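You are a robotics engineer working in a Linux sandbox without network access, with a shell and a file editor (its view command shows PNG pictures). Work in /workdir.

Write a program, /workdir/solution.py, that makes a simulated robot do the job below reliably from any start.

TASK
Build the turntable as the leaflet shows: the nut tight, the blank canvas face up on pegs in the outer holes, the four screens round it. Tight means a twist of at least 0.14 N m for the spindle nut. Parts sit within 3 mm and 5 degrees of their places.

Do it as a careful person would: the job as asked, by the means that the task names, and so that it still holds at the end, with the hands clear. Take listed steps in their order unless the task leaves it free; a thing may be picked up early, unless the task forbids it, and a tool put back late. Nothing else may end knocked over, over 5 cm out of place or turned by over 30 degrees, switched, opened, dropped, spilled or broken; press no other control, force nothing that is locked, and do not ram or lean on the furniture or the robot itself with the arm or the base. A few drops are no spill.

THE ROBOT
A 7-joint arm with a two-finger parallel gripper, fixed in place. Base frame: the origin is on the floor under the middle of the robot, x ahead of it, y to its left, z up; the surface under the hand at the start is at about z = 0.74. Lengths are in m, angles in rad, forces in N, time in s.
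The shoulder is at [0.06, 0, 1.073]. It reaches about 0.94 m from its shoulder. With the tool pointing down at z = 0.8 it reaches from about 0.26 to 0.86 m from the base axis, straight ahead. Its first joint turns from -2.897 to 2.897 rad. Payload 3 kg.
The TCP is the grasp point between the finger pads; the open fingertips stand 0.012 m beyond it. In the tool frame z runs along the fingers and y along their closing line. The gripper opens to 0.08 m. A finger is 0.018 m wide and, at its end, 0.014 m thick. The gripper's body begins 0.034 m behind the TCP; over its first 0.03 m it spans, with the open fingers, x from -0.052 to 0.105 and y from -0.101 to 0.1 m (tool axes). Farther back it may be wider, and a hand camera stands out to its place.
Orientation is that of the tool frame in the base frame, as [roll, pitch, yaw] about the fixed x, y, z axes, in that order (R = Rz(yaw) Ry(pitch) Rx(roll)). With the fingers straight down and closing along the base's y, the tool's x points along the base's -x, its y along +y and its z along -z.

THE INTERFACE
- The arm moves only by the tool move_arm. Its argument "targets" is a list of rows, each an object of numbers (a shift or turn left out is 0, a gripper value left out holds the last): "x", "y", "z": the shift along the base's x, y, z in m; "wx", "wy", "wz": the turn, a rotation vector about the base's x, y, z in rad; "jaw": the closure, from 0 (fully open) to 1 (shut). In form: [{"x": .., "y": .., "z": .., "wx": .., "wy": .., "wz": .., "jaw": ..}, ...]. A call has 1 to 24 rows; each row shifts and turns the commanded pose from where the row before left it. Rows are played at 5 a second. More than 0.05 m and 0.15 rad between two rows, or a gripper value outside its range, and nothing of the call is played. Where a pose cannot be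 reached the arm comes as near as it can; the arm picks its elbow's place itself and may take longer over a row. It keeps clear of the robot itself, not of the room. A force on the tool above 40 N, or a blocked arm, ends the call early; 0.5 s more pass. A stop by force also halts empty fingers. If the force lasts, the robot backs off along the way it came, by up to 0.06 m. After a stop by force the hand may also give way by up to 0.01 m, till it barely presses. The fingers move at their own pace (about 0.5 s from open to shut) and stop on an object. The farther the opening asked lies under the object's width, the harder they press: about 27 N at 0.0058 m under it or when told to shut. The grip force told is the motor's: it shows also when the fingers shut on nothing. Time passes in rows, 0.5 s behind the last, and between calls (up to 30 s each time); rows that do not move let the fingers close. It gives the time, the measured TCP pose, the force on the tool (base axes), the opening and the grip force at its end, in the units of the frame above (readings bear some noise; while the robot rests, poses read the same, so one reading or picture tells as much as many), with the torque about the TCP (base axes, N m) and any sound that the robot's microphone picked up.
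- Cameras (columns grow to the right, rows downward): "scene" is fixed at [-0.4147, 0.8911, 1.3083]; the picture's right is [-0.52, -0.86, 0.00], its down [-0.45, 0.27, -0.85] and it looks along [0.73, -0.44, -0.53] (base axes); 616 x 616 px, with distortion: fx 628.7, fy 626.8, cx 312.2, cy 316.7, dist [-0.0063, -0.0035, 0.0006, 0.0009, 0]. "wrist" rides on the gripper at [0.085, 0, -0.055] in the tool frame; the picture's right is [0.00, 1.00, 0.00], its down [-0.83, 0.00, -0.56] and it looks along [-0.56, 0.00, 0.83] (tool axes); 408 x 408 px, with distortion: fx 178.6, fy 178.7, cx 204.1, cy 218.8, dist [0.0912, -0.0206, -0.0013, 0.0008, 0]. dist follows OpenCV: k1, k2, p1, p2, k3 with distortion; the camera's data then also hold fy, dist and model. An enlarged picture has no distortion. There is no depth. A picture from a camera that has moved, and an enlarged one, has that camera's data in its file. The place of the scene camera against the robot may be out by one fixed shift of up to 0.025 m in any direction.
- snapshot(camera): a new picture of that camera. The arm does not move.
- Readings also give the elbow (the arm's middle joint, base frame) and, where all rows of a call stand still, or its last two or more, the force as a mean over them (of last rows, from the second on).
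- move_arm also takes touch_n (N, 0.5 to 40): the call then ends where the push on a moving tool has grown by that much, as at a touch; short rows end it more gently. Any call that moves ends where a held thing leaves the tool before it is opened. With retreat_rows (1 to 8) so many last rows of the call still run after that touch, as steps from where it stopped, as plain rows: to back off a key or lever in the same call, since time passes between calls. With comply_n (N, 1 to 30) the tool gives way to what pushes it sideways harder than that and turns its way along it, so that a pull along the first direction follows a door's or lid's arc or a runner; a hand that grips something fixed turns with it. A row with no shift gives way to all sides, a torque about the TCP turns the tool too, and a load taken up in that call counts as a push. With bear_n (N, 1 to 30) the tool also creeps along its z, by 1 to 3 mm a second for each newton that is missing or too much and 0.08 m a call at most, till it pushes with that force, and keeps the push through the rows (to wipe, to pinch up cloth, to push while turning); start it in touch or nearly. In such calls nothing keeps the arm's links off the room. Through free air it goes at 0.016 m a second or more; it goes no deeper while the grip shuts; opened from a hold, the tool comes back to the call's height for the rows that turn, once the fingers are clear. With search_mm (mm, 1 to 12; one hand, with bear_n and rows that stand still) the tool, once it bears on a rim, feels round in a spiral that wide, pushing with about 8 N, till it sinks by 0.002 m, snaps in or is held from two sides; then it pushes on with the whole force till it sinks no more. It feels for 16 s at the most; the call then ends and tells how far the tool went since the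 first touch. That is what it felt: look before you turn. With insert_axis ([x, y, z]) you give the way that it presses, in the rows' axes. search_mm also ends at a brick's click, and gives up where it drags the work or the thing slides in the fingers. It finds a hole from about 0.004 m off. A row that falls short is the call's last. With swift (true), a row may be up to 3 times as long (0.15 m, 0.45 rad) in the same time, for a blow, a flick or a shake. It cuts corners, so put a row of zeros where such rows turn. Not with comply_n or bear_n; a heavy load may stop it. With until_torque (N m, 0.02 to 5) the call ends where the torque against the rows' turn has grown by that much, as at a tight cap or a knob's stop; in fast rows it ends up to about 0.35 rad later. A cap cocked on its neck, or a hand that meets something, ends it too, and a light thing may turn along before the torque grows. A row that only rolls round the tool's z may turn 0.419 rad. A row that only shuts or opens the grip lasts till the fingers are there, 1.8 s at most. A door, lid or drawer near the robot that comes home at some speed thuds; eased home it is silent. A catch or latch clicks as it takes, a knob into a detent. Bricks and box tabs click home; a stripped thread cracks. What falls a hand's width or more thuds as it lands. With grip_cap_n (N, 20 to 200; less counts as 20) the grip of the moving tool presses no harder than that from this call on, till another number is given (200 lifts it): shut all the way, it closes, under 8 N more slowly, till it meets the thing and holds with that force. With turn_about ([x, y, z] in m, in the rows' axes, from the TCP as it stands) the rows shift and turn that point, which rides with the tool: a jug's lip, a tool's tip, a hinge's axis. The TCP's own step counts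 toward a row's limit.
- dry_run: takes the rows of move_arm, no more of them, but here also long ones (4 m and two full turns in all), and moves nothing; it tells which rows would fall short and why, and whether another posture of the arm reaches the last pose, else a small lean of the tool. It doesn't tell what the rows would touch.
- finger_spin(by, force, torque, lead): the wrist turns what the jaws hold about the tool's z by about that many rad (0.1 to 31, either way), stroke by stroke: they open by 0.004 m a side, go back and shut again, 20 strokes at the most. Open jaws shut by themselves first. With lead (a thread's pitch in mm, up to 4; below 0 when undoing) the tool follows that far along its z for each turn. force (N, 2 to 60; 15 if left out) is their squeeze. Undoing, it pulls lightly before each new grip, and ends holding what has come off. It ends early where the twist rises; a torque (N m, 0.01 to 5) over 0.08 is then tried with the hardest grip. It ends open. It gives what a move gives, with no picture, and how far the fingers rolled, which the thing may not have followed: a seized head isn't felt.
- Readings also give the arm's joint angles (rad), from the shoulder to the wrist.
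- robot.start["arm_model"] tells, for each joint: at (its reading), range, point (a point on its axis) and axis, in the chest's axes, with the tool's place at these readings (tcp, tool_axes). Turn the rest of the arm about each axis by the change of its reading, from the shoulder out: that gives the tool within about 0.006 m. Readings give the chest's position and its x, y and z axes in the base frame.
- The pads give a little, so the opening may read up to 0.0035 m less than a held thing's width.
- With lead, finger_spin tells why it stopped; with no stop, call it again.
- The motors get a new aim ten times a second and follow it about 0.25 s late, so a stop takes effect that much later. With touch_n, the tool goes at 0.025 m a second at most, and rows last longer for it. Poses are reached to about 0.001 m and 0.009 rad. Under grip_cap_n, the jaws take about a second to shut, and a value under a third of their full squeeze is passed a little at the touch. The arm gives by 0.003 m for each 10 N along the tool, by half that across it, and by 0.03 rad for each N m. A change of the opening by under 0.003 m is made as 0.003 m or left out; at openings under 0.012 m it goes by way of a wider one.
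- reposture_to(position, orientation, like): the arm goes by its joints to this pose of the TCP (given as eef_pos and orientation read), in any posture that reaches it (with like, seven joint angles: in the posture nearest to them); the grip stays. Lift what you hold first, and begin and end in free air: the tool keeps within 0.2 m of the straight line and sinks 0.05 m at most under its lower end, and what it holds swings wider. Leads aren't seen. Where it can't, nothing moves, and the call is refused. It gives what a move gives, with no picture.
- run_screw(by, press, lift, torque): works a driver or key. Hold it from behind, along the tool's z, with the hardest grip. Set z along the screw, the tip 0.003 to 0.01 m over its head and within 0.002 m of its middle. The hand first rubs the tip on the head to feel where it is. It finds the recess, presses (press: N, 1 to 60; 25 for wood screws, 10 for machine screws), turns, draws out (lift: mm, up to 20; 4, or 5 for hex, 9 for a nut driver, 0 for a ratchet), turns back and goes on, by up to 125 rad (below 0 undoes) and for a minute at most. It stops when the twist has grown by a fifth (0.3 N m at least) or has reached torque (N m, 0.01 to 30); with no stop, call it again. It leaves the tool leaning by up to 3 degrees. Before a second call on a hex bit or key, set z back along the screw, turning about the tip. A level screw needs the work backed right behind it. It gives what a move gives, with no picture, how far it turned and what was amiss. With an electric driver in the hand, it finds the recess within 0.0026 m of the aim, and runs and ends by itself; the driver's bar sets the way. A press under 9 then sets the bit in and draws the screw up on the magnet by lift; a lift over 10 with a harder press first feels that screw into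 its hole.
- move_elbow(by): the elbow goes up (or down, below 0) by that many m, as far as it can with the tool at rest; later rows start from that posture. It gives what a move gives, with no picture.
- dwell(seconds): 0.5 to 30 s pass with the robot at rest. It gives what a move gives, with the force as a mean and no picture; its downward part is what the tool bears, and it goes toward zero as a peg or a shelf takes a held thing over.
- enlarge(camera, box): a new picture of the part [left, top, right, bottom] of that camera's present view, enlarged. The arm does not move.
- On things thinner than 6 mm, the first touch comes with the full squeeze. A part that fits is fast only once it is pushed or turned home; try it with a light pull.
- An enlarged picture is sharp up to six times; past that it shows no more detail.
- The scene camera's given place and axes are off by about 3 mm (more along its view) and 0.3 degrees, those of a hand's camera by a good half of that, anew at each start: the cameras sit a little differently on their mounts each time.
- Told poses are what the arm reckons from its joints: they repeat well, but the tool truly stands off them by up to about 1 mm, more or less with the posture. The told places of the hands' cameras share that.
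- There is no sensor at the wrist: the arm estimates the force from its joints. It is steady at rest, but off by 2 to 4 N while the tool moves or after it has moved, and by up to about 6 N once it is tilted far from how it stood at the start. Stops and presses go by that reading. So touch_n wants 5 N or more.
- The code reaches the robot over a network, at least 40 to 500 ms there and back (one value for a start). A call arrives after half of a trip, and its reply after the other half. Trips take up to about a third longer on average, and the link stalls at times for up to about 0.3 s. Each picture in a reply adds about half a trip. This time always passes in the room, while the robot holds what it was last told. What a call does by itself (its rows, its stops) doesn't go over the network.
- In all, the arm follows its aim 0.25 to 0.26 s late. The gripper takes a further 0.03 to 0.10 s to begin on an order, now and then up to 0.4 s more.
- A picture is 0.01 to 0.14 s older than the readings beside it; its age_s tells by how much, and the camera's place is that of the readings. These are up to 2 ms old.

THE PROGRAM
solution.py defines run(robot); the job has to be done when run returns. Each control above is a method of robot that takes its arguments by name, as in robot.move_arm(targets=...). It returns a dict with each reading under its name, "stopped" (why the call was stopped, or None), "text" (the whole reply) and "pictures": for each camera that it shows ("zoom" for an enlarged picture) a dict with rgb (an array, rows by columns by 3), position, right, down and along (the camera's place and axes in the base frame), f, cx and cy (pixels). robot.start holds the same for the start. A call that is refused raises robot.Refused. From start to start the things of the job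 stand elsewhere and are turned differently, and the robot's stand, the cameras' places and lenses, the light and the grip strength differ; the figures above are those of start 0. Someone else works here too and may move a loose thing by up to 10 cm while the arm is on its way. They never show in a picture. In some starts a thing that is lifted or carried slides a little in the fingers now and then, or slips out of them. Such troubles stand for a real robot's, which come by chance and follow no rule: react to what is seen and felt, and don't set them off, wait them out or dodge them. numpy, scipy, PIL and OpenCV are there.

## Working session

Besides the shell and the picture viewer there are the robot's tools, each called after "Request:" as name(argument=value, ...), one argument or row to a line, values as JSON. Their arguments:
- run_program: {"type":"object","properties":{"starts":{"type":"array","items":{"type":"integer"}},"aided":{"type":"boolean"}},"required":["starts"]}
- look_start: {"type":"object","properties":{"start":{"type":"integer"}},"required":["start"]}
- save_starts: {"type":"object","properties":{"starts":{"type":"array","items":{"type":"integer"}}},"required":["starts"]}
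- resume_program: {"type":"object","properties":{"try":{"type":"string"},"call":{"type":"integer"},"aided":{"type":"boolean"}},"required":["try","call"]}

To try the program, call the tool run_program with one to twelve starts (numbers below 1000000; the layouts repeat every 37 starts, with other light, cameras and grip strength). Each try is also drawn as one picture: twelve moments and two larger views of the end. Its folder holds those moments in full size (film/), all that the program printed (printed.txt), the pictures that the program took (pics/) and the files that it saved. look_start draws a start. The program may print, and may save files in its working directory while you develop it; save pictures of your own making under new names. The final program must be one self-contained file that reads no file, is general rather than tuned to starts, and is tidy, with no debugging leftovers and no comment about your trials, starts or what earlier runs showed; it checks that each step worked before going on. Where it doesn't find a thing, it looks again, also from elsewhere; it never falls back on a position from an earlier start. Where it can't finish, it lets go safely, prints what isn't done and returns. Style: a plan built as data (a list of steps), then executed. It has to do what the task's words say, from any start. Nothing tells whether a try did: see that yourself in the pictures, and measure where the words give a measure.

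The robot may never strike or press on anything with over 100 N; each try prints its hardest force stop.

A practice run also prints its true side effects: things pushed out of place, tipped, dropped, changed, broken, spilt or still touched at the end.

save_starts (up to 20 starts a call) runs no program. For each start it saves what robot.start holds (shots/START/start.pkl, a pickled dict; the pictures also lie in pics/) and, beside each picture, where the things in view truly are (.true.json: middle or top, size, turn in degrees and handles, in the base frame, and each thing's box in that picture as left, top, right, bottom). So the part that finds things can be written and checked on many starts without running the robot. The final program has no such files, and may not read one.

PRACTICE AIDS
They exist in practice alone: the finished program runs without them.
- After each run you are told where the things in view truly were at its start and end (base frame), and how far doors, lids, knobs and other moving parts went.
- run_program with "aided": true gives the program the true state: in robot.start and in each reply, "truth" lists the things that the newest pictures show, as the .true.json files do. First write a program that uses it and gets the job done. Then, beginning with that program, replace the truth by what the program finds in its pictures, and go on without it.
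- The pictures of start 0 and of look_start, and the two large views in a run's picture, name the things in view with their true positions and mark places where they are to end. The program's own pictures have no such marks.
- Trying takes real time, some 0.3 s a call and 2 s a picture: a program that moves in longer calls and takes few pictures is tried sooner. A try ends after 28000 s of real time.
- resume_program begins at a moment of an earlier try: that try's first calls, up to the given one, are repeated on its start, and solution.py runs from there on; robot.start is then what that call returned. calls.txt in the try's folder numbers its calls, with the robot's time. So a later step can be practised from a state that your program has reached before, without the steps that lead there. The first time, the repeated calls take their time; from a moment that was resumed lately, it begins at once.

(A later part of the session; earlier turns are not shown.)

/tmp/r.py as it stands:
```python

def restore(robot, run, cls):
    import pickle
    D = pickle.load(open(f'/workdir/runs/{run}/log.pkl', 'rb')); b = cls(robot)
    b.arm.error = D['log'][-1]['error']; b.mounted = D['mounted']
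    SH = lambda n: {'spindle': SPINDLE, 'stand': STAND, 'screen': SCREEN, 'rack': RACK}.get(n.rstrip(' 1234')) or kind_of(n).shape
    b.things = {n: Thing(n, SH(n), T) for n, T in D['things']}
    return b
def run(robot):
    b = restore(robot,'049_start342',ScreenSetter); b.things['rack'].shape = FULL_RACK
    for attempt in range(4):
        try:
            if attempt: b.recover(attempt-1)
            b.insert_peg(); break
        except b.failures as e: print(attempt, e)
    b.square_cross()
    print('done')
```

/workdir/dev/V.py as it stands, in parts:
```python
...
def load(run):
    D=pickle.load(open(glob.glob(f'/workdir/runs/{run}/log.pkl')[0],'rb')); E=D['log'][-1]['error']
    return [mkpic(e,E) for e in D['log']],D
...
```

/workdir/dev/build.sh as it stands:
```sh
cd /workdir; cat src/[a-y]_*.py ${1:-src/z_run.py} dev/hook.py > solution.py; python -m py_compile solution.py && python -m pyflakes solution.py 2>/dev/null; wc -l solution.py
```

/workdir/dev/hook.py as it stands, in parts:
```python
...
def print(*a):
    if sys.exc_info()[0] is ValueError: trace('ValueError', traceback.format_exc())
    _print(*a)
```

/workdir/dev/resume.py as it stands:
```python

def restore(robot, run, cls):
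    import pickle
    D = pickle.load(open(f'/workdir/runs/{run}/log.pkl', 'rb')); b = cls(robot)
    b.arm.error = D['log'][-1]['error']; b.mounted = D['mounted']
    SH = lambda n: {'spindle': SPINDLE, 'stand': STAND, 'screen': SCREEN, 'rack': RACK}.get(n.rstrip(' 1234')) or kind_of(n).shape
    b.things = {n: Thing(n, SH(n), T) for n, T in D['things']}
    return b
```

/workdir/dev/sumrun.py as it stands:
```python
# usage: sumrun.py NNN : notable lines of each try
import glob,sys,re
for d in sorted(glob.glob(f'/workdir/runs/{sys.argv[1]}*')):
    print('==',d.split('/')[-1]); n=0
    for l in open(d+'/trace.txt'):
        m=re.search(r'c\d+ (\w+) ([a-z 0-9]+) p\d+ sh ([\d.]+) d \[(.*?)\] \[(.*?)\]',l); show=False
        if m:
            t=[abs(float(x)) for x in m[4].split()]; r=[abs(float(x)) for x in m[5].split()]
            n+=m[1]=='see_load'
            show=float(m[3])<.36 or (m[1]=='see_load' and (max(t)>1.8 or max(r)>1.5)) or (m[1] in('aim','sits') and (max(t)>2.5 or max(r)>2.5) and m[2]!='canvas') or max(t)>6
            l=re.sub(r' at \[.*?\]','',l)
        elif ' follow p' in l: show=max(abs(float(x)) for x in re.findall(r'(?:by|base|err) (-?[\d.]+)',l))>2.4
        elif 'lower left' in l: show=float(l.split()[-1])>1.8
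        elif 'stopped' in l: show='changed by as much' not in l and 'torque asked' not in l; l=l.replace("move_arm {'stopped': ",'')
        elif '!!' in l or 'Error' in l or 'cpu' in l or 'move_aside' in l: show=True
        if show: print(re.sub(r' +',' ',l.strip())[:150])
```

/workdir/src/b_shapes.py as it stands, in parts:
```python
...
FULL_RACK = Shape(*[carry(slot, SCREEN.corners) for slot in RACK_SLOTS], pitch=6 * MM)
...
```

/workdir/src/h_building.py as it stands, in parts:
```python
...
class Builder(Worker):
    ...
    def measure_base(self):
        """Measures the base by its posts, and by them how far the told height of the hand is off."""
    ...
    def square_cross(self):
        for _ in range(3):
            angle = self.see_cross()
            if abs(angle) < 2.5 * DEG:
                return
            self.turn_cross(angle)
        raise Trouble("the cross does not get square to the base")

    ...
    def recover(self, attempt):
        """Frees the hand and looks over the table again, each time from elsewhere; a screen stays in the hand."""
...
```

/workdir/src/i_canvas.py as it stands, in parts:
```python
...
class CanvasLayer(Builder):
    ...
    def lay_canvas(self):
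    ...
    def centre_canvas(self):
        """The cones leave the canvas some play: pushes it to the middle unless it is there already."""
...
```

View /workdir/runs/051_start342/film.png

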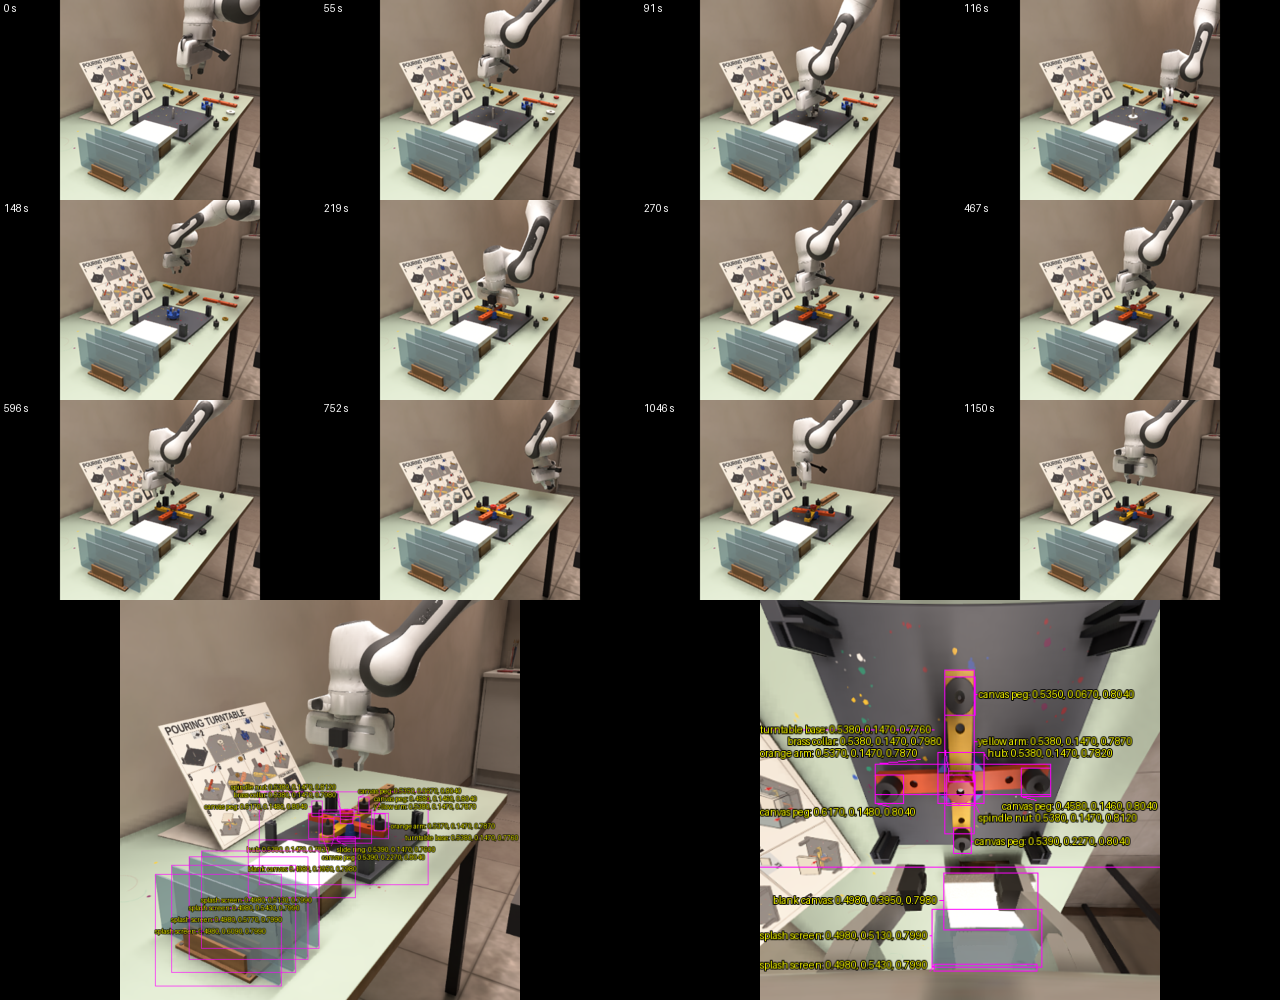

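```bash
cd /workdir && grep -n "canvas\|follow" runs/049_start333/trace.txt | cut -c1-220 | tail -32 | head -24;  python - <<'EOF'
import pickle
D=pickle.load(open('/workdir/runs/049_start333/log.pkl','rb')); print(D['mounted'],[n for n,_ in D['things']])
EOF
```

```text
1:  27.4 c41 look_over_table canvas[0.178 0.595] leaflet[0.474 0.669] holder[0.65 0.28] rack[0.06  0.713] yellow arm[0.525 0.146] orange arm[0.581 0.131] hub[0.509 0.265] slide ring[0.479 0.195] nut[0.609 0.043] collar[0
68: 186.4 c133 follow p55 by 0.0 off base 0.0 err 0.0
90: 226.4 c162 follow p64 by 0.0 off base -0.1 err 0.0
153: 533.1 c265 follow p95 by 0.5 off base 0.2 err 0.0
168: 590.5 c297 follow p103 by 0.5 off base 0.2 err 0.0
183: 639.1 c327 follow p111 by 0.0 off base 0.3 err 0.0
209: 736.6 c394 follow p124 by 0.0 off base 0.1 err 0.0
216: 760.9 c412 follow p128 by 0.5 off base 0.7 err 0.0
217: 768.3 c416 sight canvas p129 sh 0.91 d [ 0.8  0.2 -1. ] [-0. -0. -0.] at [0.1784 0.596  0.789 ] 
218: 768.3 c416 sight canvas p129 sh 0.91 d [ 0.8  0.2 -1. ] [-0. -0. -0.] at [0.1784 0.596  0.789 ] 
219: 770.4 c418 sight canvas p130 sh 0.90 d [-0.1  0.  -1. ] [-0. -0.  0.] at [0.1783 0.5959 0.789 ] 
220: 770.4 c418 sight canvas p130 sh 0.90 d [-0.1  0.  -1. ] [-0. -0.  0.] at [0.1783 0.5959 0.789 ] 
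221: 770.4 c418 sight canvas p130 sh 0.91 d [ 0.1  0.  -1.1] [-0. -0. -0.] at [0.1784 0.596  0.7889] 
223: 780.5 c422 !! take_canvas a move ended early: stopped in row 14: the force on the tool passed its limit at 40 N (the readings are from after the stop); the commanded pose is now the measured one
225: 807.3 c457 follow p140 by 0.0 off base 0.7 err 0.0
226: 807.3 c457 look_over_table leaflet[0.474 0.669] holder[0.65 0.28] rack[0.06  0.713] stand[0.178 0.596] canvas(A)[0.147 0.364 0.743]
230: 837.1 c467 follow p159 by 0.0 off base 0.7 err 0.0
231: 863.1 c501 follow p161 by 0.0 off base 0.7 err 0.0
232: 863.1 c501 look_over_table leaflet[0.474 0.669] holder[0.65 0.28] rack[0.06  0.713] stand[0.178 0.596] canvas(A)[0.135 0.365 0.742]
236: 890.9 c511 follow p188 by 0.0 off base 0.7 err 0.0
237: 921.1 c545 follow p198 by -0.5 off base 0.2 err 0.0
238: 921.1 c545 look_over_table leaflet[0.474 0.669] holder[0.65 0.28] rack[0.06  0.713] stand[0.178 0.596] canvas(A)[0.135 0.365 0.742]
242: 948.5 c555 follow p217 by 0.5 off base 0.7 err 0.0
243: 975.9 c589 follow p219 by -0.5 off base 0.2 err 0.0
['base', 'spindle', 'slide ring', 'hub', 'yellow arm', 'orange arm', 'collar', 'nut', 'peg 1', 'peg 2', 'peg 3', 'peg 4'] ['base', 'spindle', 'leaflet', 'holder', 'rack', 'yellow arm', 'orange arm', 'hub', 'slide ring', 'nut', 'collar', 'peg 1', 'peg 2', 'peg 3', 'peg 4', 'stand', 'canvas']
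```

```bash
cd /workdir && cat dev/resume.py - > /tmp/r.py <<'EOF'
def run(robot):
    b = restore(robot,'049_start333',ScreenSetter); b.things['rack'].shape = FULL_RACK
    b.things['canvas'].pose = b.things['stand'].pose.copy()
    b.measure_base(); b.square_cross()
    for attempt in range(4):
        try:
            if attempt: b.recover(attempt-1)
            b.lay_canvas(); break
        except b.failures as e: print(attempt, e)
    b.centre_canvas()
    print('done')
EOF
sh dev/build.sh /tmp/r.py
```

```text
2182 solution.py
```

Request:
resume_program(
  try="049_start333",
  call=412,
)

```text
start 333: the program ran to its end; ended at 885 s after 84 calls; force stops 0; side effects: none; picture: runs/052_start333/film.png
truly, at the start (base frame, m): turntable base middle [0.369, 0.457, 0.776], turned -46.0 degrees; slide ring middle [0.48, 0.196, 0.746], turned -50.0 degrees; hub middle [0.51, 0.266, 0.756], turned -142.0 degrees; yellow arm middle [0.525, 0.147, 0.747], turned 45.0 degrees; orange arm middle [0.581, 0.132, 0.747], turned 45.0 degrees; brass collar middle [0.653, 0.103, 0.744], turned -114.0 degrees; canvas peg middle [0.399, 0.215, 0.763], turned -146.0 degrees; canvas peg middle [0.39, 0.159, 0.763], turned 123.0 degrees; canvas peg middle [0.735, 0.268, 0.752], turned 136.0 degrees; canvas peg middle [0.614, -0.034, 0.763], turned -145.0 degrees; blank canvas middle [0.179, 0.596, 0.798], turned -45.0 degrees; splash screen middle [0.028, 0.747, 0.799], turned 45.0 degrees; splash screen middle [0.05, 0.725, 0.799], turned 45.0 degrees; splash screen middle [0.074, 0.701, 0.799], turned 45.0 degrees; splash screen middle [0.095, 0.68, 0.799], turned 45.0 degrees; spindle nut middle [0.609, 0.044, 0.748], turned 77.0 degrees
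truly, at the end (base frame, m): turntable base middle [0.369, 0.457, 0.776], turned -46.0 degrees; slide ring middle [0.368, 0.457, 0.76], turned -30.0 degrees; hub middle [0.369, 0.457, 0.782], turned -45.0 degrees; yellow arm middle [0.369, 0.457, 0.787], turned 44.0 degrees; orange arm middle [0.369, 0.457, 0.787], turned 134.0 degrees; canvas peg middle [0.312, 0.401, 0.804], turned -177.0 degrees; canvas peg middle [0.425, 0.399, 0.804], turned -146.0 degrees; canvas peg middle [0.312, 0.514, 0.804], turned -70.0 degrees; canvas peg middle [0.426, 0.513, 0.804], turned -145.0 degrees; blank canvas middle [0.369, 0.457, 0.822], turned -135.0 degrees; splash screen middle [0.028, 0.747, 0.799], turned 45.0 degrees; splash screen middle [0.05, 0.725, 0.799], turned 45.0 degrees; splash screen middle [0.074, 0.701, 0.799], turned 45.0 degrees; splash screen middle [0.095, 0.68, 0.799], turned 45.0 degrees; leaflet middle [0.55, 0.722, 0.873], turned -54.0 degrees
done
```

```bash
cd /workdir && rm -rf /tmp/src_bak7 && cp -r src /tmp/src_bak7 && sh dev/build.sh
```

```text
2203 solution.py
```

Request:
run_program(
  starts=[343,344,345,346,347,348,349,350,351,352],
)

```text
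start 343: the program ran to its end; ended at 1230 s after 699 calls; force stops 0; side effects: none; picture: runs/053_start343/film.png
truly, at the start (base frame, m): turntable base middle [0.351, 0.509, 0.776], turned -46.0 degrees; slide ring middle [0.324, 0.249, 0.746], turned 34.0 degrees; hub middle [0.49, 0.321, 0.756], turned 161.0 degrees; yellow arm middle [0.503, 0.216, 0.747], turned 41.0 degrees; orange arm middle [0.699, 0.115, 0.747], turned 23.0 degrees; brass collar middle [0.526, 0.034, 0.744], turned -67.0 degrees; canvas peg middle [0.216, 0.355, 0.763], turned 62.0 degrees; canvas peg middle [0.638, 0.417, 0.763], turned -20.0 degrees; canvas peg middle [0.727, 0.444, 0.763], turned -134.0 degrees; canvas peg middle [0.72, 0.306, 0.763], turned 19.0 degrees; blank canvas middle [0.144, 0.631, 0.798], turned -45.0 degrees; splash screen middle [-0.008, 0.783, 0.799], turned 45.0 degrees; splash screen middle [0.015, 0.76, 0.799], turned 45.0 degrees; splash screen middle [0.039, 0.736, 0.799], turned 45.0 degrees; splash screen middle [0.06, 0.715, 0.799], turned 45.0 degrees; spindle nut middle [0.75, 0.354, 0.748], turned 146.0 degrees
truly, at the end (base frame, m): turntable base middle [0.351, 0.509, 0.776], turned -46.0 degrees; slide ring middle [0.351, 0.509, 0.76], turned -1.0 degrees; hub middle [0.351, 0.509, 0.782], turned -136.0 degrees; yellow arm middle [0.351, 0.509, 0.787], turned 44.0 degrees; orange arm middle [0.351, 0.509, 0.787], turned 134.0 degrees; canvas peg middle [0.296, 0.567, 0.804], turned -160.0 degrees; canvas peg middle [0.408, 0.565, 0.804], turned -52.0 degrees; canvas peg middle [0.406, 0.451, 0.804], turned -89.0 degrees; canvas peg middle [0.293, 0.454, 0.804], turned 77.0 degrees; blank canvas middle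 [0.351, 0.508, 0.822], turned -136.0 degrees; splash screen middle [0.437, 0.42, 0.807], turned 44.0 degrees; splash screen middle [0.261, 0.423, 0.807], turned 134.0 degrees; splash screen middle [0.441, 0.595, 0.807], turned -46.0 degrees; splash screen middle [0.265, 0.599, 0.807], turned 44.0 degrees; leaflet middle [0.602, 0.67, 0.873], turned -49.0 degrees
peg 2 in an outer hole: the peg 2 is not where it was

start 344: the program ran to its end; ended at 1098 s after 635 calls; force stops 0; side effects: none; picture: runs/053_start344/film.png
truly, at the start (base frame, m): turntable base middle [0.274, 0.495, 0.776], turned -42.0 degrees; slide ring middle [0.367, 0.21, 0.746], turned 57.0 degrees; hub middle [0.439, 0.278, 0.756], turned 134.0 degrees; yellow arm middle [0.744, 0.391, 0.747], turned 143.0 degrees; orange arm middle [0.531, 0.105, 0.747], turned -44.0 degrees; brass collar middle [0.39, 0.348, 0.744], turned -92.0 degrees; canvas peg middle [0.32, 0.26, 0.763], turned -83.0 degrees; canvas peg middle [0.559, 0.371, 0.772], turned -45.0 degrees; canvas peg middle [0.574, 0.257, 0.763], turned 180.0 degrees; canvas peg middle [0.707, 0.337, 0.763], turned -27.0 degrees; blank canvas middle [0.108, 0.667, 0.798], turned -45.0 degrees; splash screen middle [-0.043, 0.818, 0.799], turned 45.0 degrees; splash screen middle [-0.02, 0.795, 0.799], turned 45.0 degrees; splash screen middle [0.004, 0.771, 0.799], turned 45.0 degrees; splash screen middle [0.025, 0.75, 0.799], turned 45.0 degrees; spindle nut middle [0.588, 0.126, 0.748], turned -22.0 degrees
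truly, at the end (base frame, m): turntable base middle [0.274, 0.495, 0.776], turned -42.0 degrees; yellow arm middle [0.274, 0.496, 0.787], turned -133.0 degrees; orange arm middle [0.274, 0.496, 0.787], turned 136.0 degrees; canvas peg middle [0.219, 0.438, 0.804], turned -21.0 degrees; canvas peg middle [0.331, 0.44, 0.804], turned 89.0 degrees; canvas peg middle [0.329, 0.554, 0.804], turned -165.0 degrees; canvas peg middle [0.215, 0.551, 0.804], turned -42.0 degrees; blank canvas middle [0.274, 0.496, 0.822], turned -133.0 degrees; splash screen middle [0.19, 0.404, 0.807], turned 138.0 degrees; splash screen middle [0.357, 0.588, 0.807], turned 138.0 degrees; splash screen middle [0.183, 0.579, 0.807], turned 48.0 degrees; splash screen middle [0.367, 0.412, 0.807], turned 48.0 degrees; leaflet middle [0.524, 0.745, 0.873], turned -51.0 degrees

start 345: the program ran to its end; ended at 1174 s after 612 calls; force stops 0; side effects: none; picture: runs/053_start345/film.png
truly, at the start (base frame, m): turntable base middle [0.285, 0.497, 0.776], turned -45.0 degrees; slide ring middle [0.415, 0.358, 0.746], turned 98.0 degrees; hub middle [0.602, 0.475, 0.756], turned 121.0 degrees; yellow arm middle [0.448, 0.253, 0.747], turned 55.0 degrees; orange arm middle [0.511, 0.197, 0.747], turned 43.0 degrees; brass collar middle [0.52, 0.08, 0.744], turned -22.0 degrees; canvas peg middle [0.526, 0.501, 0.763], turned 134.0 degrees; canvas peg middle [0.559, 0.371, 0.772], turned -45.0 degrees; canvas peg middle [0.715, 0.447, 0.763], turned -65.0 degrees; canvas peg middle [0.566, 0.12, 0.763], turned 163.0 degrees; blank canvas middle [0.108, 0.667, 0.798], turned -45.0 degrees; splash screen middle [-0.043, 0.818, 0.799], turned 45.0 degrees;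 splash screen middle [-0.02, 0.795, 0.799], turned 45.0 degrees; splash screen middle [0.004, 0.771, 0.799], turned 45.0 degrees; splash screen middle [0.025, 0.75, 0.799], turned 45.0 degrees; spindle nut middle [0.665, 0.143, 0.748], turned -73.0 degrees
truly, at the end (base frame, m): turntable base middle [0.285, 0.497, 0.776], turned -45.0 degrees; yellow arm middle [0.285, 0.498, 0.787], turned 45.0 degrees; orange arm middle [0.285, 0.497, 0.787], turned 135.0 degrees; canvas peg middle [0.229, 0.554, 0.804], turned 134.0 degrees; canvas peg middle [0.228, 0.441, 0.804], turned 1.0 degrees; canvas peg middle [0.341, 0.44, 0.804], turned -80.0 degrees; canvas peg middle [0.342, 0.555, 0.804], turned 117.0 degrees; blank canvas middle [0.285, 0.497, 0.822], turned -135.0 degrees; splash screen middle [0.197, 0.409, 0.807], turned 135.0 degrees; splash screen middle [0.373, 0.585, 0.807], turned 135.0 degrees; splash screen middle [0.373, 0.41, 0.807], turned 45.0 degrees; splash screen middle [0.198, 0.585, 0.807], turned 45.0 degrees; leaflet middle [0.413, 0.749, 0.873], turned -46.0 degrees

start 346: the program ran to its end; ended at 971 s after 620 calls; force stops 0; side effects: none; picture: runs/053_start346/film.png
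truly, at the start (base frame, m): turntable base middle [0.292, 0.367, 0.776], turned -50.0 degrees; slide ring middle [0.475, 0.254, 0.746], turned -32.0 degrees; hub middle [0.725, 0.127, 0.756], turned -36.0 degrees; yellow arm middle [0.502, 0.129, 0.747], turned 38.0 degrees; orange arm middle [0.536, 0.091, 0.747], turned 45.0 degrees; brass collar middle [0.635, -0.024, 0.744], turned -34.0 degrees; canvas peg middle [0.623, 0.427, 0.763], turned 6.0 degrees; canvas peg middle [0.463, 0.171, 0.763], turned 29.0 degrees; canvas peg middle [0.633, 0.227, 0.772], turned -45.0 degrees; canvas peg middle [0.562, -0.066, 0.763], turned 71.0 degrees; blank canvas middle [0.144, 0.561, 0.798], turned -45.0 degrees; splash screen middle [-0.008, 0.712, 0.799], turned 45.0 degrees; splash screen middle [0.015, 0.689, 0.799], turned 45.0 degrees; splash screen middle [0.039, 0.665, 0.799], turned 45.0 degrees; splash screen middle [0.06, 0.644, 0.799], turned 45.0 degrees; spindle nut middle [0.635, 0.057, 0.748], turned 88.0 degrees
truly, at the end (base frame, m): turntable base middle [0.293, 0.367, 0.776], turned -50.0 degrees; yellow arm middle [0.293, 0.367, 0.787], turned 131.0 degrees; orange arm middle [0.293, 0.367, 0.787], turned -139.0 degrees; canvas peg middle [0.233, 0.315, 0.804], turned -28.0 degrees; canvas peg middle [0.24, 0.427, 0.804], turned 69.0 degrees; canvas peg middle [0.345, 0.306, 0.804], turned 87.0 degrees; canvas peg middle [0.353, 0.42, 0.804], turned 141.0 degrees; blank canvas middle [0.293, 0.367, 0.822], turned -138.0 degrees; splash screen middle [0.198, 0.286, 0.807], turned -50.0 degrees; splash screen middle [0.373, 0.272, 0.807], turned -140.0 degrees; splash screen middle [0.212, 0.462, 0.807], turned -140.0 degrees; splash screen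 middle [0.388, 0.446, 0.807], turned 130.0 degrees; leaflet middle [0.407, 0.669, 0.873], turned -51.0 degrees

start 347: the program ran to its end; ended at 1061 s after 734 calls; force stops 0; side effects: none; picture: runs/053_start347/film.png
truly, at the start (base frame, m): turntable base middle [0.288, 0.518, 0.776], turned 135.0 degrees; slide ring middle [0.336, 0.24, 0.746], turned 71.0 degrees; hub middle [0.424, 0.315, 0.756], turned -53.0 degrees; yellow arm middle [0.465, 0.249, 0.747], turned 42.0 degrees; orange arm middle [0.556, 0.209, 0.747], turned -108.0 degrees; brass collar middle [0.384, 0.37, 0.744], turned -22.0 degrees; canvas peg middle [0.494, 0.481, 0.763], turned 43.0 degrees; canvas peg middle [0.592, 0.457, 0.763], turned -10.0 degrees; canvas peg middle [0.69, 0.473, 0.763], turned -148.0 degrees; canvas peg middle [0.564, 0.07, 0.763], turned 117.0 degrees; blank canvas middle [0.108, 0.667, 0.798], turned -45.0 degrees; splash screen middle [-0.043, 0.818, 0.799], turned 45.0 degrees; splash screen middle [-0.02, 0.795, 0.799], turned 45.0 degrees; splash screen middle [0.004, 0.771, 0.799], turned 45.0 degrees; splash screen middle [0.025, 0.75, 0.799], turned 45.0 degrees; spindle nut middle [0.653, 0.153, 0.748], turned -165.0 degrees
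truly, at the end (base frame, m): turntable base middle [0.287, 0.518, 0.776], turned 135.0 degrees; slide ring middle [0.287, 0.519, 0.76], turned -150.0 degrees; hub middle [0.287, 0.518, 0.782], turned -44.0 degrees; yellow arm middle [0.287, 0.518, 0.787], turned 46.0 degrees; orange arm middle [0.287, 0.518, 0.787], turned -43.0 degrees; canvas peg middle [0.229, 0.573, 0.804], turned 75.0 degrees; canvas peg middle [0.342, 0.576, 0.804], turned -8.0 degrees; canvas peg middle [0.345, 0.463, 0.804], turned -101.0 degrees; canvas peg middle [0.232, 0.46, 0.804], turned 164.0 degrees; blank canvas middle [0.287, 0.518, 0.822], turned -134.0 degrees; splash screen middle [0.2, 0.431, 0.807], turned 135.0 degrees; splash screen middle [0.375, 0.431, 0.807], turned 45.0 degrees; splash screen middle [0.2, 0.606, 0.807], turned 45.0 degrees; splash screen middle [0.375, 0.606, 0.807], turned 135.0 degrees; leaflet middle [0.483, 0.701, 0.873], turned -41.0 degrees
slide ring on the spindle: a move ended early: stopped in row 4: the held thing left the tool; the commanded pose is now the measured one
slide ring on the spindle: a move ended early: stopped in row 4: the held thing left the tool; the commanded pose is now the measured one

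start 348: the program ran to its end; ended at 912 s after 619 calls; force stops 0; side effects: none; picture: runs/053_start348/film.png
truly, at the start (base frame, m): turntable base middle [0.418, 0.549, 0.776], turned -43.0 degrees; slide ring middle [0.471, 0.228, 0.746], turned 36.0 degrees; hub middle [0.551, 0.163, 0.756], turned -154.0 degrees; yellow arm middle [0.651, 0.301, 0.747], turned -62.0 degrees; orange arm middle [0.713, 0.175, 0.747], turned -132.0 degrees; brass collar middle [0.589, 0.248, 0.744], turned 138.0 degrees; canvas peg middle [0.52, 0.366, 0.763], turned -4.0 degrees; canvas peg middle [0.665, 0.407, 0.772], turned -45.0 degrees; canvas peg middle [0.704, 0.368, 0.772], turned -45.0 degrees; canvas peg middle [0.662, 0.196, 0.763], turned -135.0 degrees; blank canvas middle [0.214, 0.702, 0.798], turned -45.0 degrees; splash screen middle [0.063, 0.853, 0.799], turned 45.0 degrees; splash screen middle [0.086, 0.831, 0.799], turned 45.0 degrees; splash screen middle [0.11, 0.807, 0.799], turned 45.0 degrees; splash screen middle [0.131, 0.786, 0.799], turned 45.0 degrees; spindle nut middle [0.597, 0.097, 0.748], turned 77.0 degrees
truly, at the end (base frame, m): turntable base middle [0.418, 0.549, 0.776], turned -43.0 degrees; yellow arm middle [0.418, 0.549, 0.787], turned -133.0 degrees; orange arm middle [0.418, 0.549, 0.787], turned -45.0 degrees; canvas peg middle [0.473, 0.608, 0.804], turned 13.0 degrees; canvas peg middle [0.475, 0.492, 0.804], turned 91.0 degrees; canvas peg middle [0.361, 0.605, 0.804], turned 91.0 degrees; canvas peg middle [0.363, 0.491, 0.804], turned -88.0 degrees; blank canvas middle [0.419, 0.549, 0.822], turned -133.0 degrees; splash screen middle [0.502, 0.64, 0.807], turned 137.0 degrees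; splash screen middle [0.334, 0.458, 0.807], turned 137.0 degrees; splash screen middle [0.51, 0.465, 0.807], turned 47.0 degrees; splash screen middle [0.327, 0.634, 0.807], turned 47.0 degrees; leaflet middle [0.684, 0.678, 0.873], turned -39.0 degrees

start 349: the program ran to its end; ended at 1076 s after 641 calls; force stops 0; side effects: none; picture: runs/053_start349/film.png
truly, at the start (base frame, m): turntable base middle [0.401, 0.372, 0.776], turned -47.0 degrees; slide ring middle [0.714, 0.063, 0.746], turned -158.0 degrees; hub middle [0.552, 0.229, 0.756], turned -86.0 degrees; yellow arm middle [0.563, 0.121, 0.747], turned 47.0 degrees; orange arm middle [0.607, 0.091, 0.747], turned 45.0 degrees; brass collar middle [0.633, -0.067, 0.744], turned 86.0 degrees; canvas peg middle [0.592, 0.433, 0.763], turned 27.0 degrees; canvas peg middle [0.675, 0.42, 0.763], turned -80.0 degrees; canvas peg middle [0.759, 0.332, 0.763], turned 69.0 degrees; canvas peg middle [0.585, -0.044, 0.763], turned 139.0 degrees; blank canvas middle [0.214, 0.561, 0.798], turned -45.0 degrees; splash screen middle [0.063, 0.712, 0.799], turned 45.0 degrees; splash screen middle [0.086, 0.689, 0.799], turned 45.0 degrees; splash screen middle [0.11, 0.665, 0.799], turned 45.0 degrees; splash screen middle [0.131, 0.644, 0.799], turned 45.0 degrees; spindle nut middle [0.656, 0.024, 0.748], turned 133.0 degrees
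truly, at the end (base frame, m): turntable base middle [0.401, 0.372, 0.776], turned -48.0 degrees; slide ring middle [0.4, 0.372, 0.76], turned 179.0 degrees; yellow arm middle [0.4, 0.371, 0.787], turned 42.0 degrees; orange arm middle [0.4, 0.372, 0.787], turned 132.0 degrees; canvas peg middle [0.454, 0.312, 0.804], turned 55.0 degrees; canvas peg middle [0.347, 0.431, 0.804], turned -23.0 degrees; canvas peg middle [0.459, 0.426, 0.804], turned 95.0 degrees; canvas peg middle [0.341, 0.317, 0.804], turned -149.0 degrees; blank canvas middle [0.401, 0.371, 0.822], turned -137.0 degrees; splash screen middle [0.309, 0.288, 0.807], turned 132.0 degrees; splash screen middle [0.485, 0.28, 0.807], turned 42.0 degrees; splash screen middle [0.317, 0.463, 0.807], turned 42.0 degrees; splash screen middle [0.491, 0.455, 0.807], turned -47.0 degrees; leaflet middle [0.547, 0.706, 0.873], turned -54.0 degrees

start 350: the program ran to its end; ended at 1205 s after 684 calls; force stops 0; side effects: none; picture: runs/053_start350/film.png
truly, at the start (base frame, m): turntable base middle [0.32, 0.391, 0.776], turned -45.0 degrees; slide ring middle [0.616, 0.114, 0.746], turned 165.0 degrees; hub middle [0.673, 0.336, 0.756], turned 61.0 degrees; yellow arm middle [0.453, 0.177, 0.747], turned 42.0 degrees; orange arm middle [0.674, -0.004, 0.747], turned 36.0 degrees; brass collar middle [0.388, 0.214, 0.744], turned 88.0 degrees; canvas peg middle [0.497, 0.311, 0.763], turned -13.0 degrees; canvas peg middle [0.595, 0.265, 0.772], turned -45.0 degrees; canvas peg middle [0.574, 0.194, 0.763], turned 100.0 degrees; canvas peg middle [0.493, 0.093, 0.763], turned -165.0 degrees; blank canvas middle [0.144, 0.561, 0.798], turned -45.0 degrees; splash screen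 middle [-0.008, 0.712, 0.799], turned 45.0 degrees; splash screen middle [0.015, 0.689, 0.799], turned 45.0 degrees; splash screen middle [0.039, 0.665, 0.799], turned 45.0 degrees; splash screen middle [0.06, 0.644, 0.799], turned 45.0 degrees; spindle nut middle [0.542, 0.022, 0.748], turned 163.0 degrees
truly, at the end (base frame, m): turntable base middle [0.32, 0.391, 0.776], turned -45.0 degrees; yellow arm middle [0.32, 0.391, 0.787], turned 46.0 degrees; orange arm middle [0.32, 0.391, 0.787], turned 135.0 degrees; canvas peg middle [0.264, 0.334, 0.804], turned -102.0 degrees; canvas peg middle [0.376, 0.449, 0.804], turned 0.0 degrees; canvas peg middle [0.264, 0.448, 0.804], turned 144.0 degrees; canvas peg middle [0.376, 0.334, 0.804], turned -164.0 degrees; blank canvas middle [0.322, 0.392, 0.822], turned -134.0 degrees; splash screen middle [0.232, 0.304, 0.807], turned 135.0 degrees; splash screen middle [0.409, 0.304, 0.807], turned 45.0 degrees; splash screen middle [0.407, 0.48, 0.807], turned -45.0 degrees; splash screen middle [0.232, 0.479, 0.807], turned 45.0 degrees; leaflet middle [0.541, 0.62, 0.873], turned -34.0 degrees
yellow arm in the hub: a move ended early: stopped in row 4: the held thing left the tool; the commanded pose is now the measured one

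start 351: the program ran to its end; ended at 1109 s after 756 calls; force stops 0; side effects: none; picture: runs/053_start351/film.png
truly, at the start (base frame, m): turntable base middle [0.254, 0.478, 0.776], turned -46.0 degrees; slide ring middle [0.46, 0.121, 0.746], turned -28.0 degrees; hub middle [0.438, 0.385, 0.756], turned -55.0 degrees; yellow arm middle [0.426, 0.258, 0.747], turned -147.0 degrees; orange arm middle [0.614, 0.181, 0.747], turned 140.0 degrees; brass collar middle [0.505, 0.203, 0.744], turned 130.0 degrees; canvas peg middle [0.441, 0.551, 0.763], turned 116.0 degrees; canvas peg middle [0.61, 0.45, 0.763], turned -27.0 degrees; canvas peg middle [0.612, 0.395, 0.752], turned -159.0 degrees; canvas peg middle [0.678, 0.496, 0.763], turned -59.0 degrees; blank canvas middle [0.108, 0.667, 0.798], turned -45.0 degrees; splash screen middle [-0.043, 0.818, 0.799], turned 45.0 degrees; splash screen middle [-0.02, 0.795, 0.799], turned 45.0 degrees; splash screen middle [0.004, 0.771, 0.799], turned 45.0 degrees; splash screen middle [0.025, 0.75, 0.799], turned 45.0 degrees; spindle nut middle [0.678, 0.359, 0.748], turned -24.0 degrees
truly, at the end (base frame, m): turntable base middle [0.254, 0.478, 0.776], turned -46.0 degrees; slide ring middle [0.253, 0.478, 0.76], turned -47.0 degrees; yellow arm middle [0.254, 0.478, 0.787], turned -135.0 degrees; orange arm middle [0.254, 0.477, 0.787], turned 135.0 degrees; canvas peg middle [0.196, 0.422, 0.804], turned 56.0 degrees; canvas peg middle [0.311, 0.535, 0.804], turned -160.0 degrees; canvas peg middle [0.309, 0.42, 0.804], turned -82.0 degrees; canvas peg middle [0.197, 0.534, 0.804], turned -59.0 degrees; blank canvas middle [0.254, 0.479, 0.822], turned -135.0 degrees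; splash screen middle [0.164, 0.392, 0.807], turned 134.0 degrees; splash screen middle [0.34, 0.389, 0.807], turned 44.0 degrees; splash screen middle [0.168, 0.568, 0.807], turned 44.0 degrees; splash screen middle [0.342, 0.565, 0.807], turned 134.0 degrees; leaflet middle [0.534, 0.739, 0.873], turned -50.0 degrees
peg 1 in an outer hole: the peg 1 is not where it was
peg 3 in an outer hole: there is no free way for the arm

start 352: the program ran to its end; ended at 924 s after 612 calls; force stops 0; side effects: none; picture: runs/053_start352/film.png
truly, at the start (base frame, m): turntable base middle [0.27, 0.395, 0.776], turned 139.0 degrees; slide ring middle [0.6, 0.395, 0.746], turned 93.0 degrees; hub middle [0.446, 0.275, 0.756], turned 102.0 degrees; yellow arm middle [0.472, 0.178, 0.747], turned 36.0 degrees; orange arm middle [0.501, 0.126, 0.747], turned 45.0 degrees; brass collar middle [0.497, 0.041, 0.744], turned -94.0 degrees; canvas peg middle [0.435, 0.51, 0.763], turned -76.0 degrees; canvas peg middle [0.559, 0.301, 0.772], turned -45.0 degrees; canvas peg middle [0.583, 0.053, 0.763], turned 90.0 degrees; canvas peg middle [0.656, 0.296, 0.763], turned 177.0 degrees; blank canvas middle [0.108, 0.596, 0.798], turned -45.0 degrees; splash screen middle [-0.043, 0.747, 0.799], turned 45.0 degrees; splash screen middle [-0.02, 0.725, 0.799], turned 45.0 degrees; splash screen middle [0.004, 0.701, 0.799], turned 45.0 degrees; splash screen middle [0.025, 0.68, 0.799], turned 45.0 degrees; spindle nut middle [0.609, 0.16, 0.748], turned 140.0 degrees
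truly, at the end (base frame, m): turntable base middle [0.27, 0.395, 0.776], turned 139.0 degrees; yellow arm middle [0.27, 0.395, 0.787], turned 48.0 degrees; orange arm middle [0.27, 0.395, 0.787], turned 138.0 degrees; canvas peg middle [0.329, 0.34, 0.804], turned 3.0 degrees; canvas peg middle [0.211, 0.448, 0.804], turned 3.0 degrees; canvas peg middle [0.216, 0.336, 0.804], turned 49.0 degrees; canvas peg middle [0.324, 0.455, 0.804], turned 164.0 degrees; blank canvas middle [0.271, 0.395, 0.822], turned -132.0 degrees; splash screen middle [0.189, 0.301, 0.807], turned -41.0 degrees; splash screen middle [0.365, 0.314, 0.807], turned 49.0 degrees; splash screen middle [0.351, 0.489, 0.807], turned -41.0 degrees; splash screen middle [0.177, 0.476, 0.807], turned 49.0 degrees; leaflet middle [0.505, 0.682, 0.873], turned -44.0 degrees
```

```bash
cd /workdir && python dev/sumrun.py 053; grep "sits canvas\|nudge" runs/053_start350/trace.txt
```

```text
== 053_start343
193.5 c131 see_load yellow arm p56 sh 0.70 d [0.2 0. 0.3] [-0.1 2.5 0.1]
231.5 c156 see_load orange arm p62 sh 0.63 d [0.3 0. 0.9] [-0.1 5.9 0.2]
594.1 c284 sight peg 2 p98 sh 0.03 d [ 0. 0. -0.] [-0. 0. 0.]
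594.1 c284 sight peg 2 p98 sh 0.04 d [-0.1 -2.3 0. ] [ 0. 0. -0.]
594.1 c284 !! take the peg 2 is not where it was
908.2 c480 see_load canvas p161 sh 0.83 d [-3.4 0.2 -7.6] [-0. 2.3 -0.1]
1226.9 c699 cpu 189.82659208599998 rss 359
== 053_start344
289.3 c199 see_load collar p72 sh 0.79 d [-0. 0.1 3.5] [-0.2 0.9 0. ]
783.7 c412 see_load canvas p127 sh 0.85 d [-3.2 0.2 -3.8] [-0. 3.1 -0.2]
1095.6 c635 cpu 152.336966963 rss 371
== 053_start345
825.3 c393 see_load canvas p126 sh 0.89 d [-5.9 0.1 -0.1] [-0.2 3.6 -0.1]
1170.2 c612 cpu 148.969527264 rss 355
== 053_start346
694.1 c399 see_load canvas p126 sh 0.80 d [-2.6 0.2 -2.6] [-0. 1.8 -0.1]
970.0 c617 sits screen 1 p185 sh 0.66 d [-3. -2.2 0.3] [-0.7 1.7 0.6]
970.0 c620 cpu 158.22218376 rss 363
== 053_start347
78.7 c68 'stopped in row 4: the held thing left the tool; the commande'} tcp [0.3372 0.239 0.8438] F [-1.2, -0.9, 0.7] w 0.0
78.7 c68 !! travel a move ended early: stopped in row 4: the held thing left the tool; the commanded pose is now the measured one
166.8 c134 'stopped in row 4: the held thing left the tool; the commande'} tcp [0.2453 0.5607 0.8647] F [-2.6, 0.2, 1.1] w 0.0
322.8 c266 lower left 23.4
337.4 c267 'stopped in row 3: it sank and bears again, or is held from t', 'the tool went since the first touch': [-0.0003, -0.0008, -0.0013]} tcp [0.
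376.4 c300 lower left 6.8
379.7 c301 'stopped in row 3: it sank and bears again, or is held from t', 'the tool went since the first touch': [0.0006, 0.0006, -0.0071]} tcp [0.31
453.6 c368 lower left 1.9
810.2 c519 see_load canvas p189 sh 0.81 d [-2.2 0.1 -4.6] [-0. 1.3 -0.1]
1060.6 c734 cpu 204.032347725 rss 351
== 053_start348
76.1 c65 see_load slide ring p36 sh 0.78 d [ 0. -0. 4.8] [0.1 0.2 0.1]
196.1 c164 see_load orange arm p63 sh 0.69 d [-0.8 -0. 0.8] [-0.3 4.8 0. ]
204.6 c171 lower left 6.0
221.3 c172 'stopped in row 3: it sank and bears again, or is held from t', 'the tool went since the first touch': [-0.0017, -0.0016, -0.0023]} tcp [0.
658.2 c402 see_load canvas p128 sh 0.85 d [-2.1 0.1 -5.8] [-0.1 1.8 -0.1]
751.5 c479 sight rack p146 sh 0.31 d [1.1 0. 1.1] [ 0. 0. -0.]
911.4 c619 cpu 129.901183077 rss 342
== 053_start349
266.2 c189 lower left 6.9
270.8 c190 'stopped in row 3: it sank and bears again, or is held from t', 'the tool went since the first touch': [-0.0007, -0.0008, -0.007]} tcp [0.4
766.5 c417 see_load canvas p127 sh 0.84 d [-2.7 0.2 -2.2] [ 0.1 2.1 -0.2]
879.2 c497 sight rack p146 sh 0.34 d [ 0.2 -1.5 0.2] [-0. 0. 0.2]
1074.0 c640 sits screen 3 p188 sh 0.38 d [ 0.9 2.7 -0.6] [-0.1 -0.1 -1.2]
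1074.0 c641 cpu 141.31557835799998 rss 343
== 053_start350
208.6 c142 'stopped in row 4: the held thing left the tool; the commande'} tcp [0.4846 0.206 0.8445] F [-0.2, -1.2, 0.3] w 0.0
208.6 c142 !! travel a move ended early: stopped in row 4: the held thing left the tool; the commanded pose is now the measured one
362.6 c244 see_load orange arm p96 sh 0.65 d [0.3 0. 0.4] [-0.2 2.2 -0. ]
374.9 c252 lower left 6.9
468.2 c305 see_load nut p114 sh 0.64 d [-0.2 -0. 3. ] [ 0.1 -0.6 0. ]
908.3 c480 see_load canvas p161 sh 0.85 d [-4.6 0.1 -2.1] [-0.1 3.5 0. ]
1202.3 c684 cpu 172.428859442 rss 381
== 053_start351
278.6 c224 sight nut p77 sh 0.35 d [-1.1 0. 0. ] [ 0. 0. -0.]
278.6 c224 sight nut p77 sh 0.35 d [-1.1 0. 0. ] [ 0. 0. -0.]
476.6 c264 sight peg 1 p91 sh 0.04 d [-0.3 0.1 -0. ] [-0. -0. -0.]
476.6 c264 sight peg 1 p91 sh 0.04 d [-3. 0.2 -0. ] [ 0. -0. -0.]
476.6 c264 !! take the peg 1 is not where it was
654.5 c398 !! travel there is no free way for the arm
847.5 c539 see_load canvas p190 sh 0.74 d [-2.6 0.1 -3.5] [-0.1 1.4 -0.1]
1108.3 c756 cpu 208.599836673 rss 371
== 053_start352
664.5 c394 see_load canvas p126 sh 0.84 d [-4.1 0.1 -6.6] [-0.1 2.2 -0.1]
923.2 c612 cpu 151.705633589 rss 359
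 936.4 c501 sits canvas p170 sh 0.77 d [ 2.2  0.7 -1. ] [  0.2   0.  -88.8] at [0.3229 0.3918 0.813 ] 
 950.9 c509 nudge F [0.5, -1.3, 1.2]
 965.1 c517 nudge F [-1.4, -0.6, 0.0]
 982.2 c527 nudge F [-0.1, -2.1, 1.3]
 995.9 c534 nudge F [0.3, -1.3, 0.6]
1005.0 c544 sits canvas p176 sh 0.79 d [ 1.3  0.6 -1.1] [  0.1   0.3 -89.3] at [0.3216 0.3924 0.8129] 
1202.3 c680 sits canvas p219 sh 0.93 d [ 1.4  0.8 -1.5] [0.3 0.2 0.1] at [0.3215 0.3927 0.8125] 
```

```bash
cd /workdir && grep -n -B12 -A26 "no free way" runs/053_start351/trace.txt | cut -c1-200; sed -n 390,402p runs/053_start351/calls.txt
```

```text
164- 614.2 c368 aim orange arm p135 sh 0.48 d [ 0.3 -0.2  0. ] [ 0.  0. -0.] at [0.2539 0.4773 0.78  ] 
165- 618.1 c371 see_load peg 3 p136 sh 0.55 d [ 0. -0. -0.] [-0.1 -0.   0. ] at [0.3105 0.4206 0.826 ] 
166- 618.1 c372 aim orange arm p137 sh 0.48 d [-0.  -0.2  0. ] [ 0.   0.  -0.1] at [0.2541 0.4774 0.78  ] 
167- 625.5 c377 lower left -1.0
168- 630.2 c382 sits peg 3 p138 sh 0.57 d [0.1 0.8 0.6] [-0.1 -0.1  0. ] at [0.3099 0.4207 0.8046] 
169- 641.9 c386 sight peg 1 p139 sh 0.67 d [-0.1  0.4 -0.6] [ 0. -0. -0.] at [0.6778 0.495  0.7624] 
170- 641.9 c386 sight peg 1 p139 sh 0.67 d [-0.1  0.4 -0.6] [ 0. -0. -0.] at [0.6778 0.495  0.7624] 
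171- 643.5 c388 sight peg 1 p140 sh 0.68 d [-0.1 -0.  -0.5] [ 0. -0. -0.] at [0.6779 0.495  0.7625] 
172- 643.5 c388 sight peg 1 p140 sh 0.68 d [-0.2 -0.  -0.5] [ 0. -0. -0.] at [0.6779 0.495  0.7625] 
173- 643.5 c388 sight peg 1 p140 sh 0.67 d [ 0.1  0.  -0.6] [ 0. -0. -0.] at [0.6779 0.495  0.7624] 
174- 654.5 c398 see_load peg 1 p141 sh 0.56 d [0.3 0.  0.1] [ 0.  -0.8  0. ] at [0.6781 0.4951 0.7932] 
175- 654.5 c398 take peg 1 lean 0 cost 0.8 w 0.023 F 28.2
176: 654.5 c398 !! travel there is no free way for the arm
177- 664.4 c403 lower left -0.5
178- 689.3 c441 follow p142 by 0.5 off base 0.8 err 0.0
179- 689.3 c441 look_over_table leaflet[0.464 0.679] holder[0.579 0.352] rack[-0.009  0.786] stand[0.108 0.666] canvas[0.108 0.666] peg 1[0.678 0.495] peg 2[0.441 0.55 ]
180- 721.3 c448 measure_base base p169 sh 0.74 d [ 0.1 -0.2  0.1] [ 0.  0. -0.] at [0.254  0.4774 0.7401] 
181- 721.3 c448 measure_base base p169 sh 0.74 d [ 0.1 -0.2  0.1] [ 0.  0. -0.] at [0.254  0.4774 0.7401] 
182- 721.3 c448 measure_base base p169 sh 0.74 d [-0.   0.   0.1] [ 0.  0. -0.] at [0.254  0.4774 0.7401] 
183- 724.7 c451 follow p170 by -0.5 off base 0.3 err 0.0
184- 740.6 c457 sight peg 1 p171 sh 0.68 d [-0.1  0.5 -0.6] [ 0. -0. -0.] at [0.6776 0.4946 0.7624] 
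185- 740.6 c457 sight peg 1 p171 sh 0.68 d [-0.1  0.4 -0.6] [ 0. -0. -0.] at [0.6776 0.4946 0.7624] 
186- 742.2 c459 sight peg 1 p172 sh 0.68 d [ 0.2 -0.2 -0.6] [ 0. -0. -0.] at [0.6777 0.4949 0.7624] 
187- 742.2 c459 sight peg 1 p172 sh 0.68 d [ 0.2 -0.2 -0.6] [ 0. -0. -0.] at [0.6777 0.4949 0.7624] 
188- 742.2 c459 sight peg 1 p172 sh 0.68 d [-0.1  0.  -0.5] [ 0. -0. -0.] at [0.6777 0.4948 0.7625] 
189- 754.3 c470 see_load peg 1 p173 sh 0.54 d [ 0.3 -0.   0.9] [-0.3 -0.7  0. ] at [0.6781 0.4941 0.7926] 
190- 754.3 c470 take peg 1 lean 0 cost 0.8 w 0.023 F 27.8
191- 765.5 c476 see_load peg 1 p174 sh 0.50 d [ 0. -0.  0.] [-0.   0.  -0.1] at [0.1981 0.5333 0.8572] 
192- 765.5 c477 follow p175 by 0.0 off base 0.3 err 0.0
193- 765.5 c477 aim orange arm p175 sh 0.53 d [0.5 0.9 0. ] [-0.   0.  -0.1] at [0.2532 0.4766 0.78  ] 
194- 765.5 c477 aim orange arm p175 sh 0.53 d [0.5 0.9 0. ] [-0.   0.  -0.1] at [0.2531 0.4766 0.78  ] 
195- 768.4 c479 see_load peg 1 p176 sh 0.57 d [ 0.  0. -0.] [ 0.   0.  -0.1] at [0.1982 0.5342 0.8274] 
196- 768.4 c480 aim orange arm p177 sh 0.48 d [ 0.  -0.4 -0.1] [-0.   0.   0.1] at [0.2534 0.4768 0.7799] 
197- 773.8 c483 lower left -1.0
198- 778.9 c488 sits peg 1 p178 sh 0.61 d [ 0.4 -1.  -0.3] [-0.1  0.3  0. ] at [0.1981 0.5333 0.8037] 
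199- 785.7 c491 sight peg 2 p179 sh 0.70 d [-0.3  0.6 -0.4] [ 0. -0. -0.] at [0.441  0.5498 0.7626] 
200- 785.7 c491 sight peg 2 p179 sh 0.70 d [-0.3  0.6 -0.4] [ 0. -0. -0.] at [0.441  0.5498 0.7626] 
201- 787.3 c493 sight peg 2 p180 sh 0.68 d [-0.3 -0.3 -0.5] [ 0. -0. -0.] at [0.4413 0.5496 0.7625] 
202- 787.3 c493 sight peg 2 p180 sh 0.68 d [-0.3 -0.3 -0.5] [ 0. -0. -0.] at [0.4413 0.5496 0.7625] 
390 645.7 s move_arm
391 646.7 s move_arm
392 647.7 s move_arm
393 648.7 s move_arm
394 650.7 s move_arm
395 651.7 s move_arm
396 652.9 s move_arm
397 654.5 s move_arm
398 654.6 s enlarge
399 658.2 s move_arm
400 659.1 s reposture_to
401 659.9 s move_arm
402 661.3 s move_arm
```

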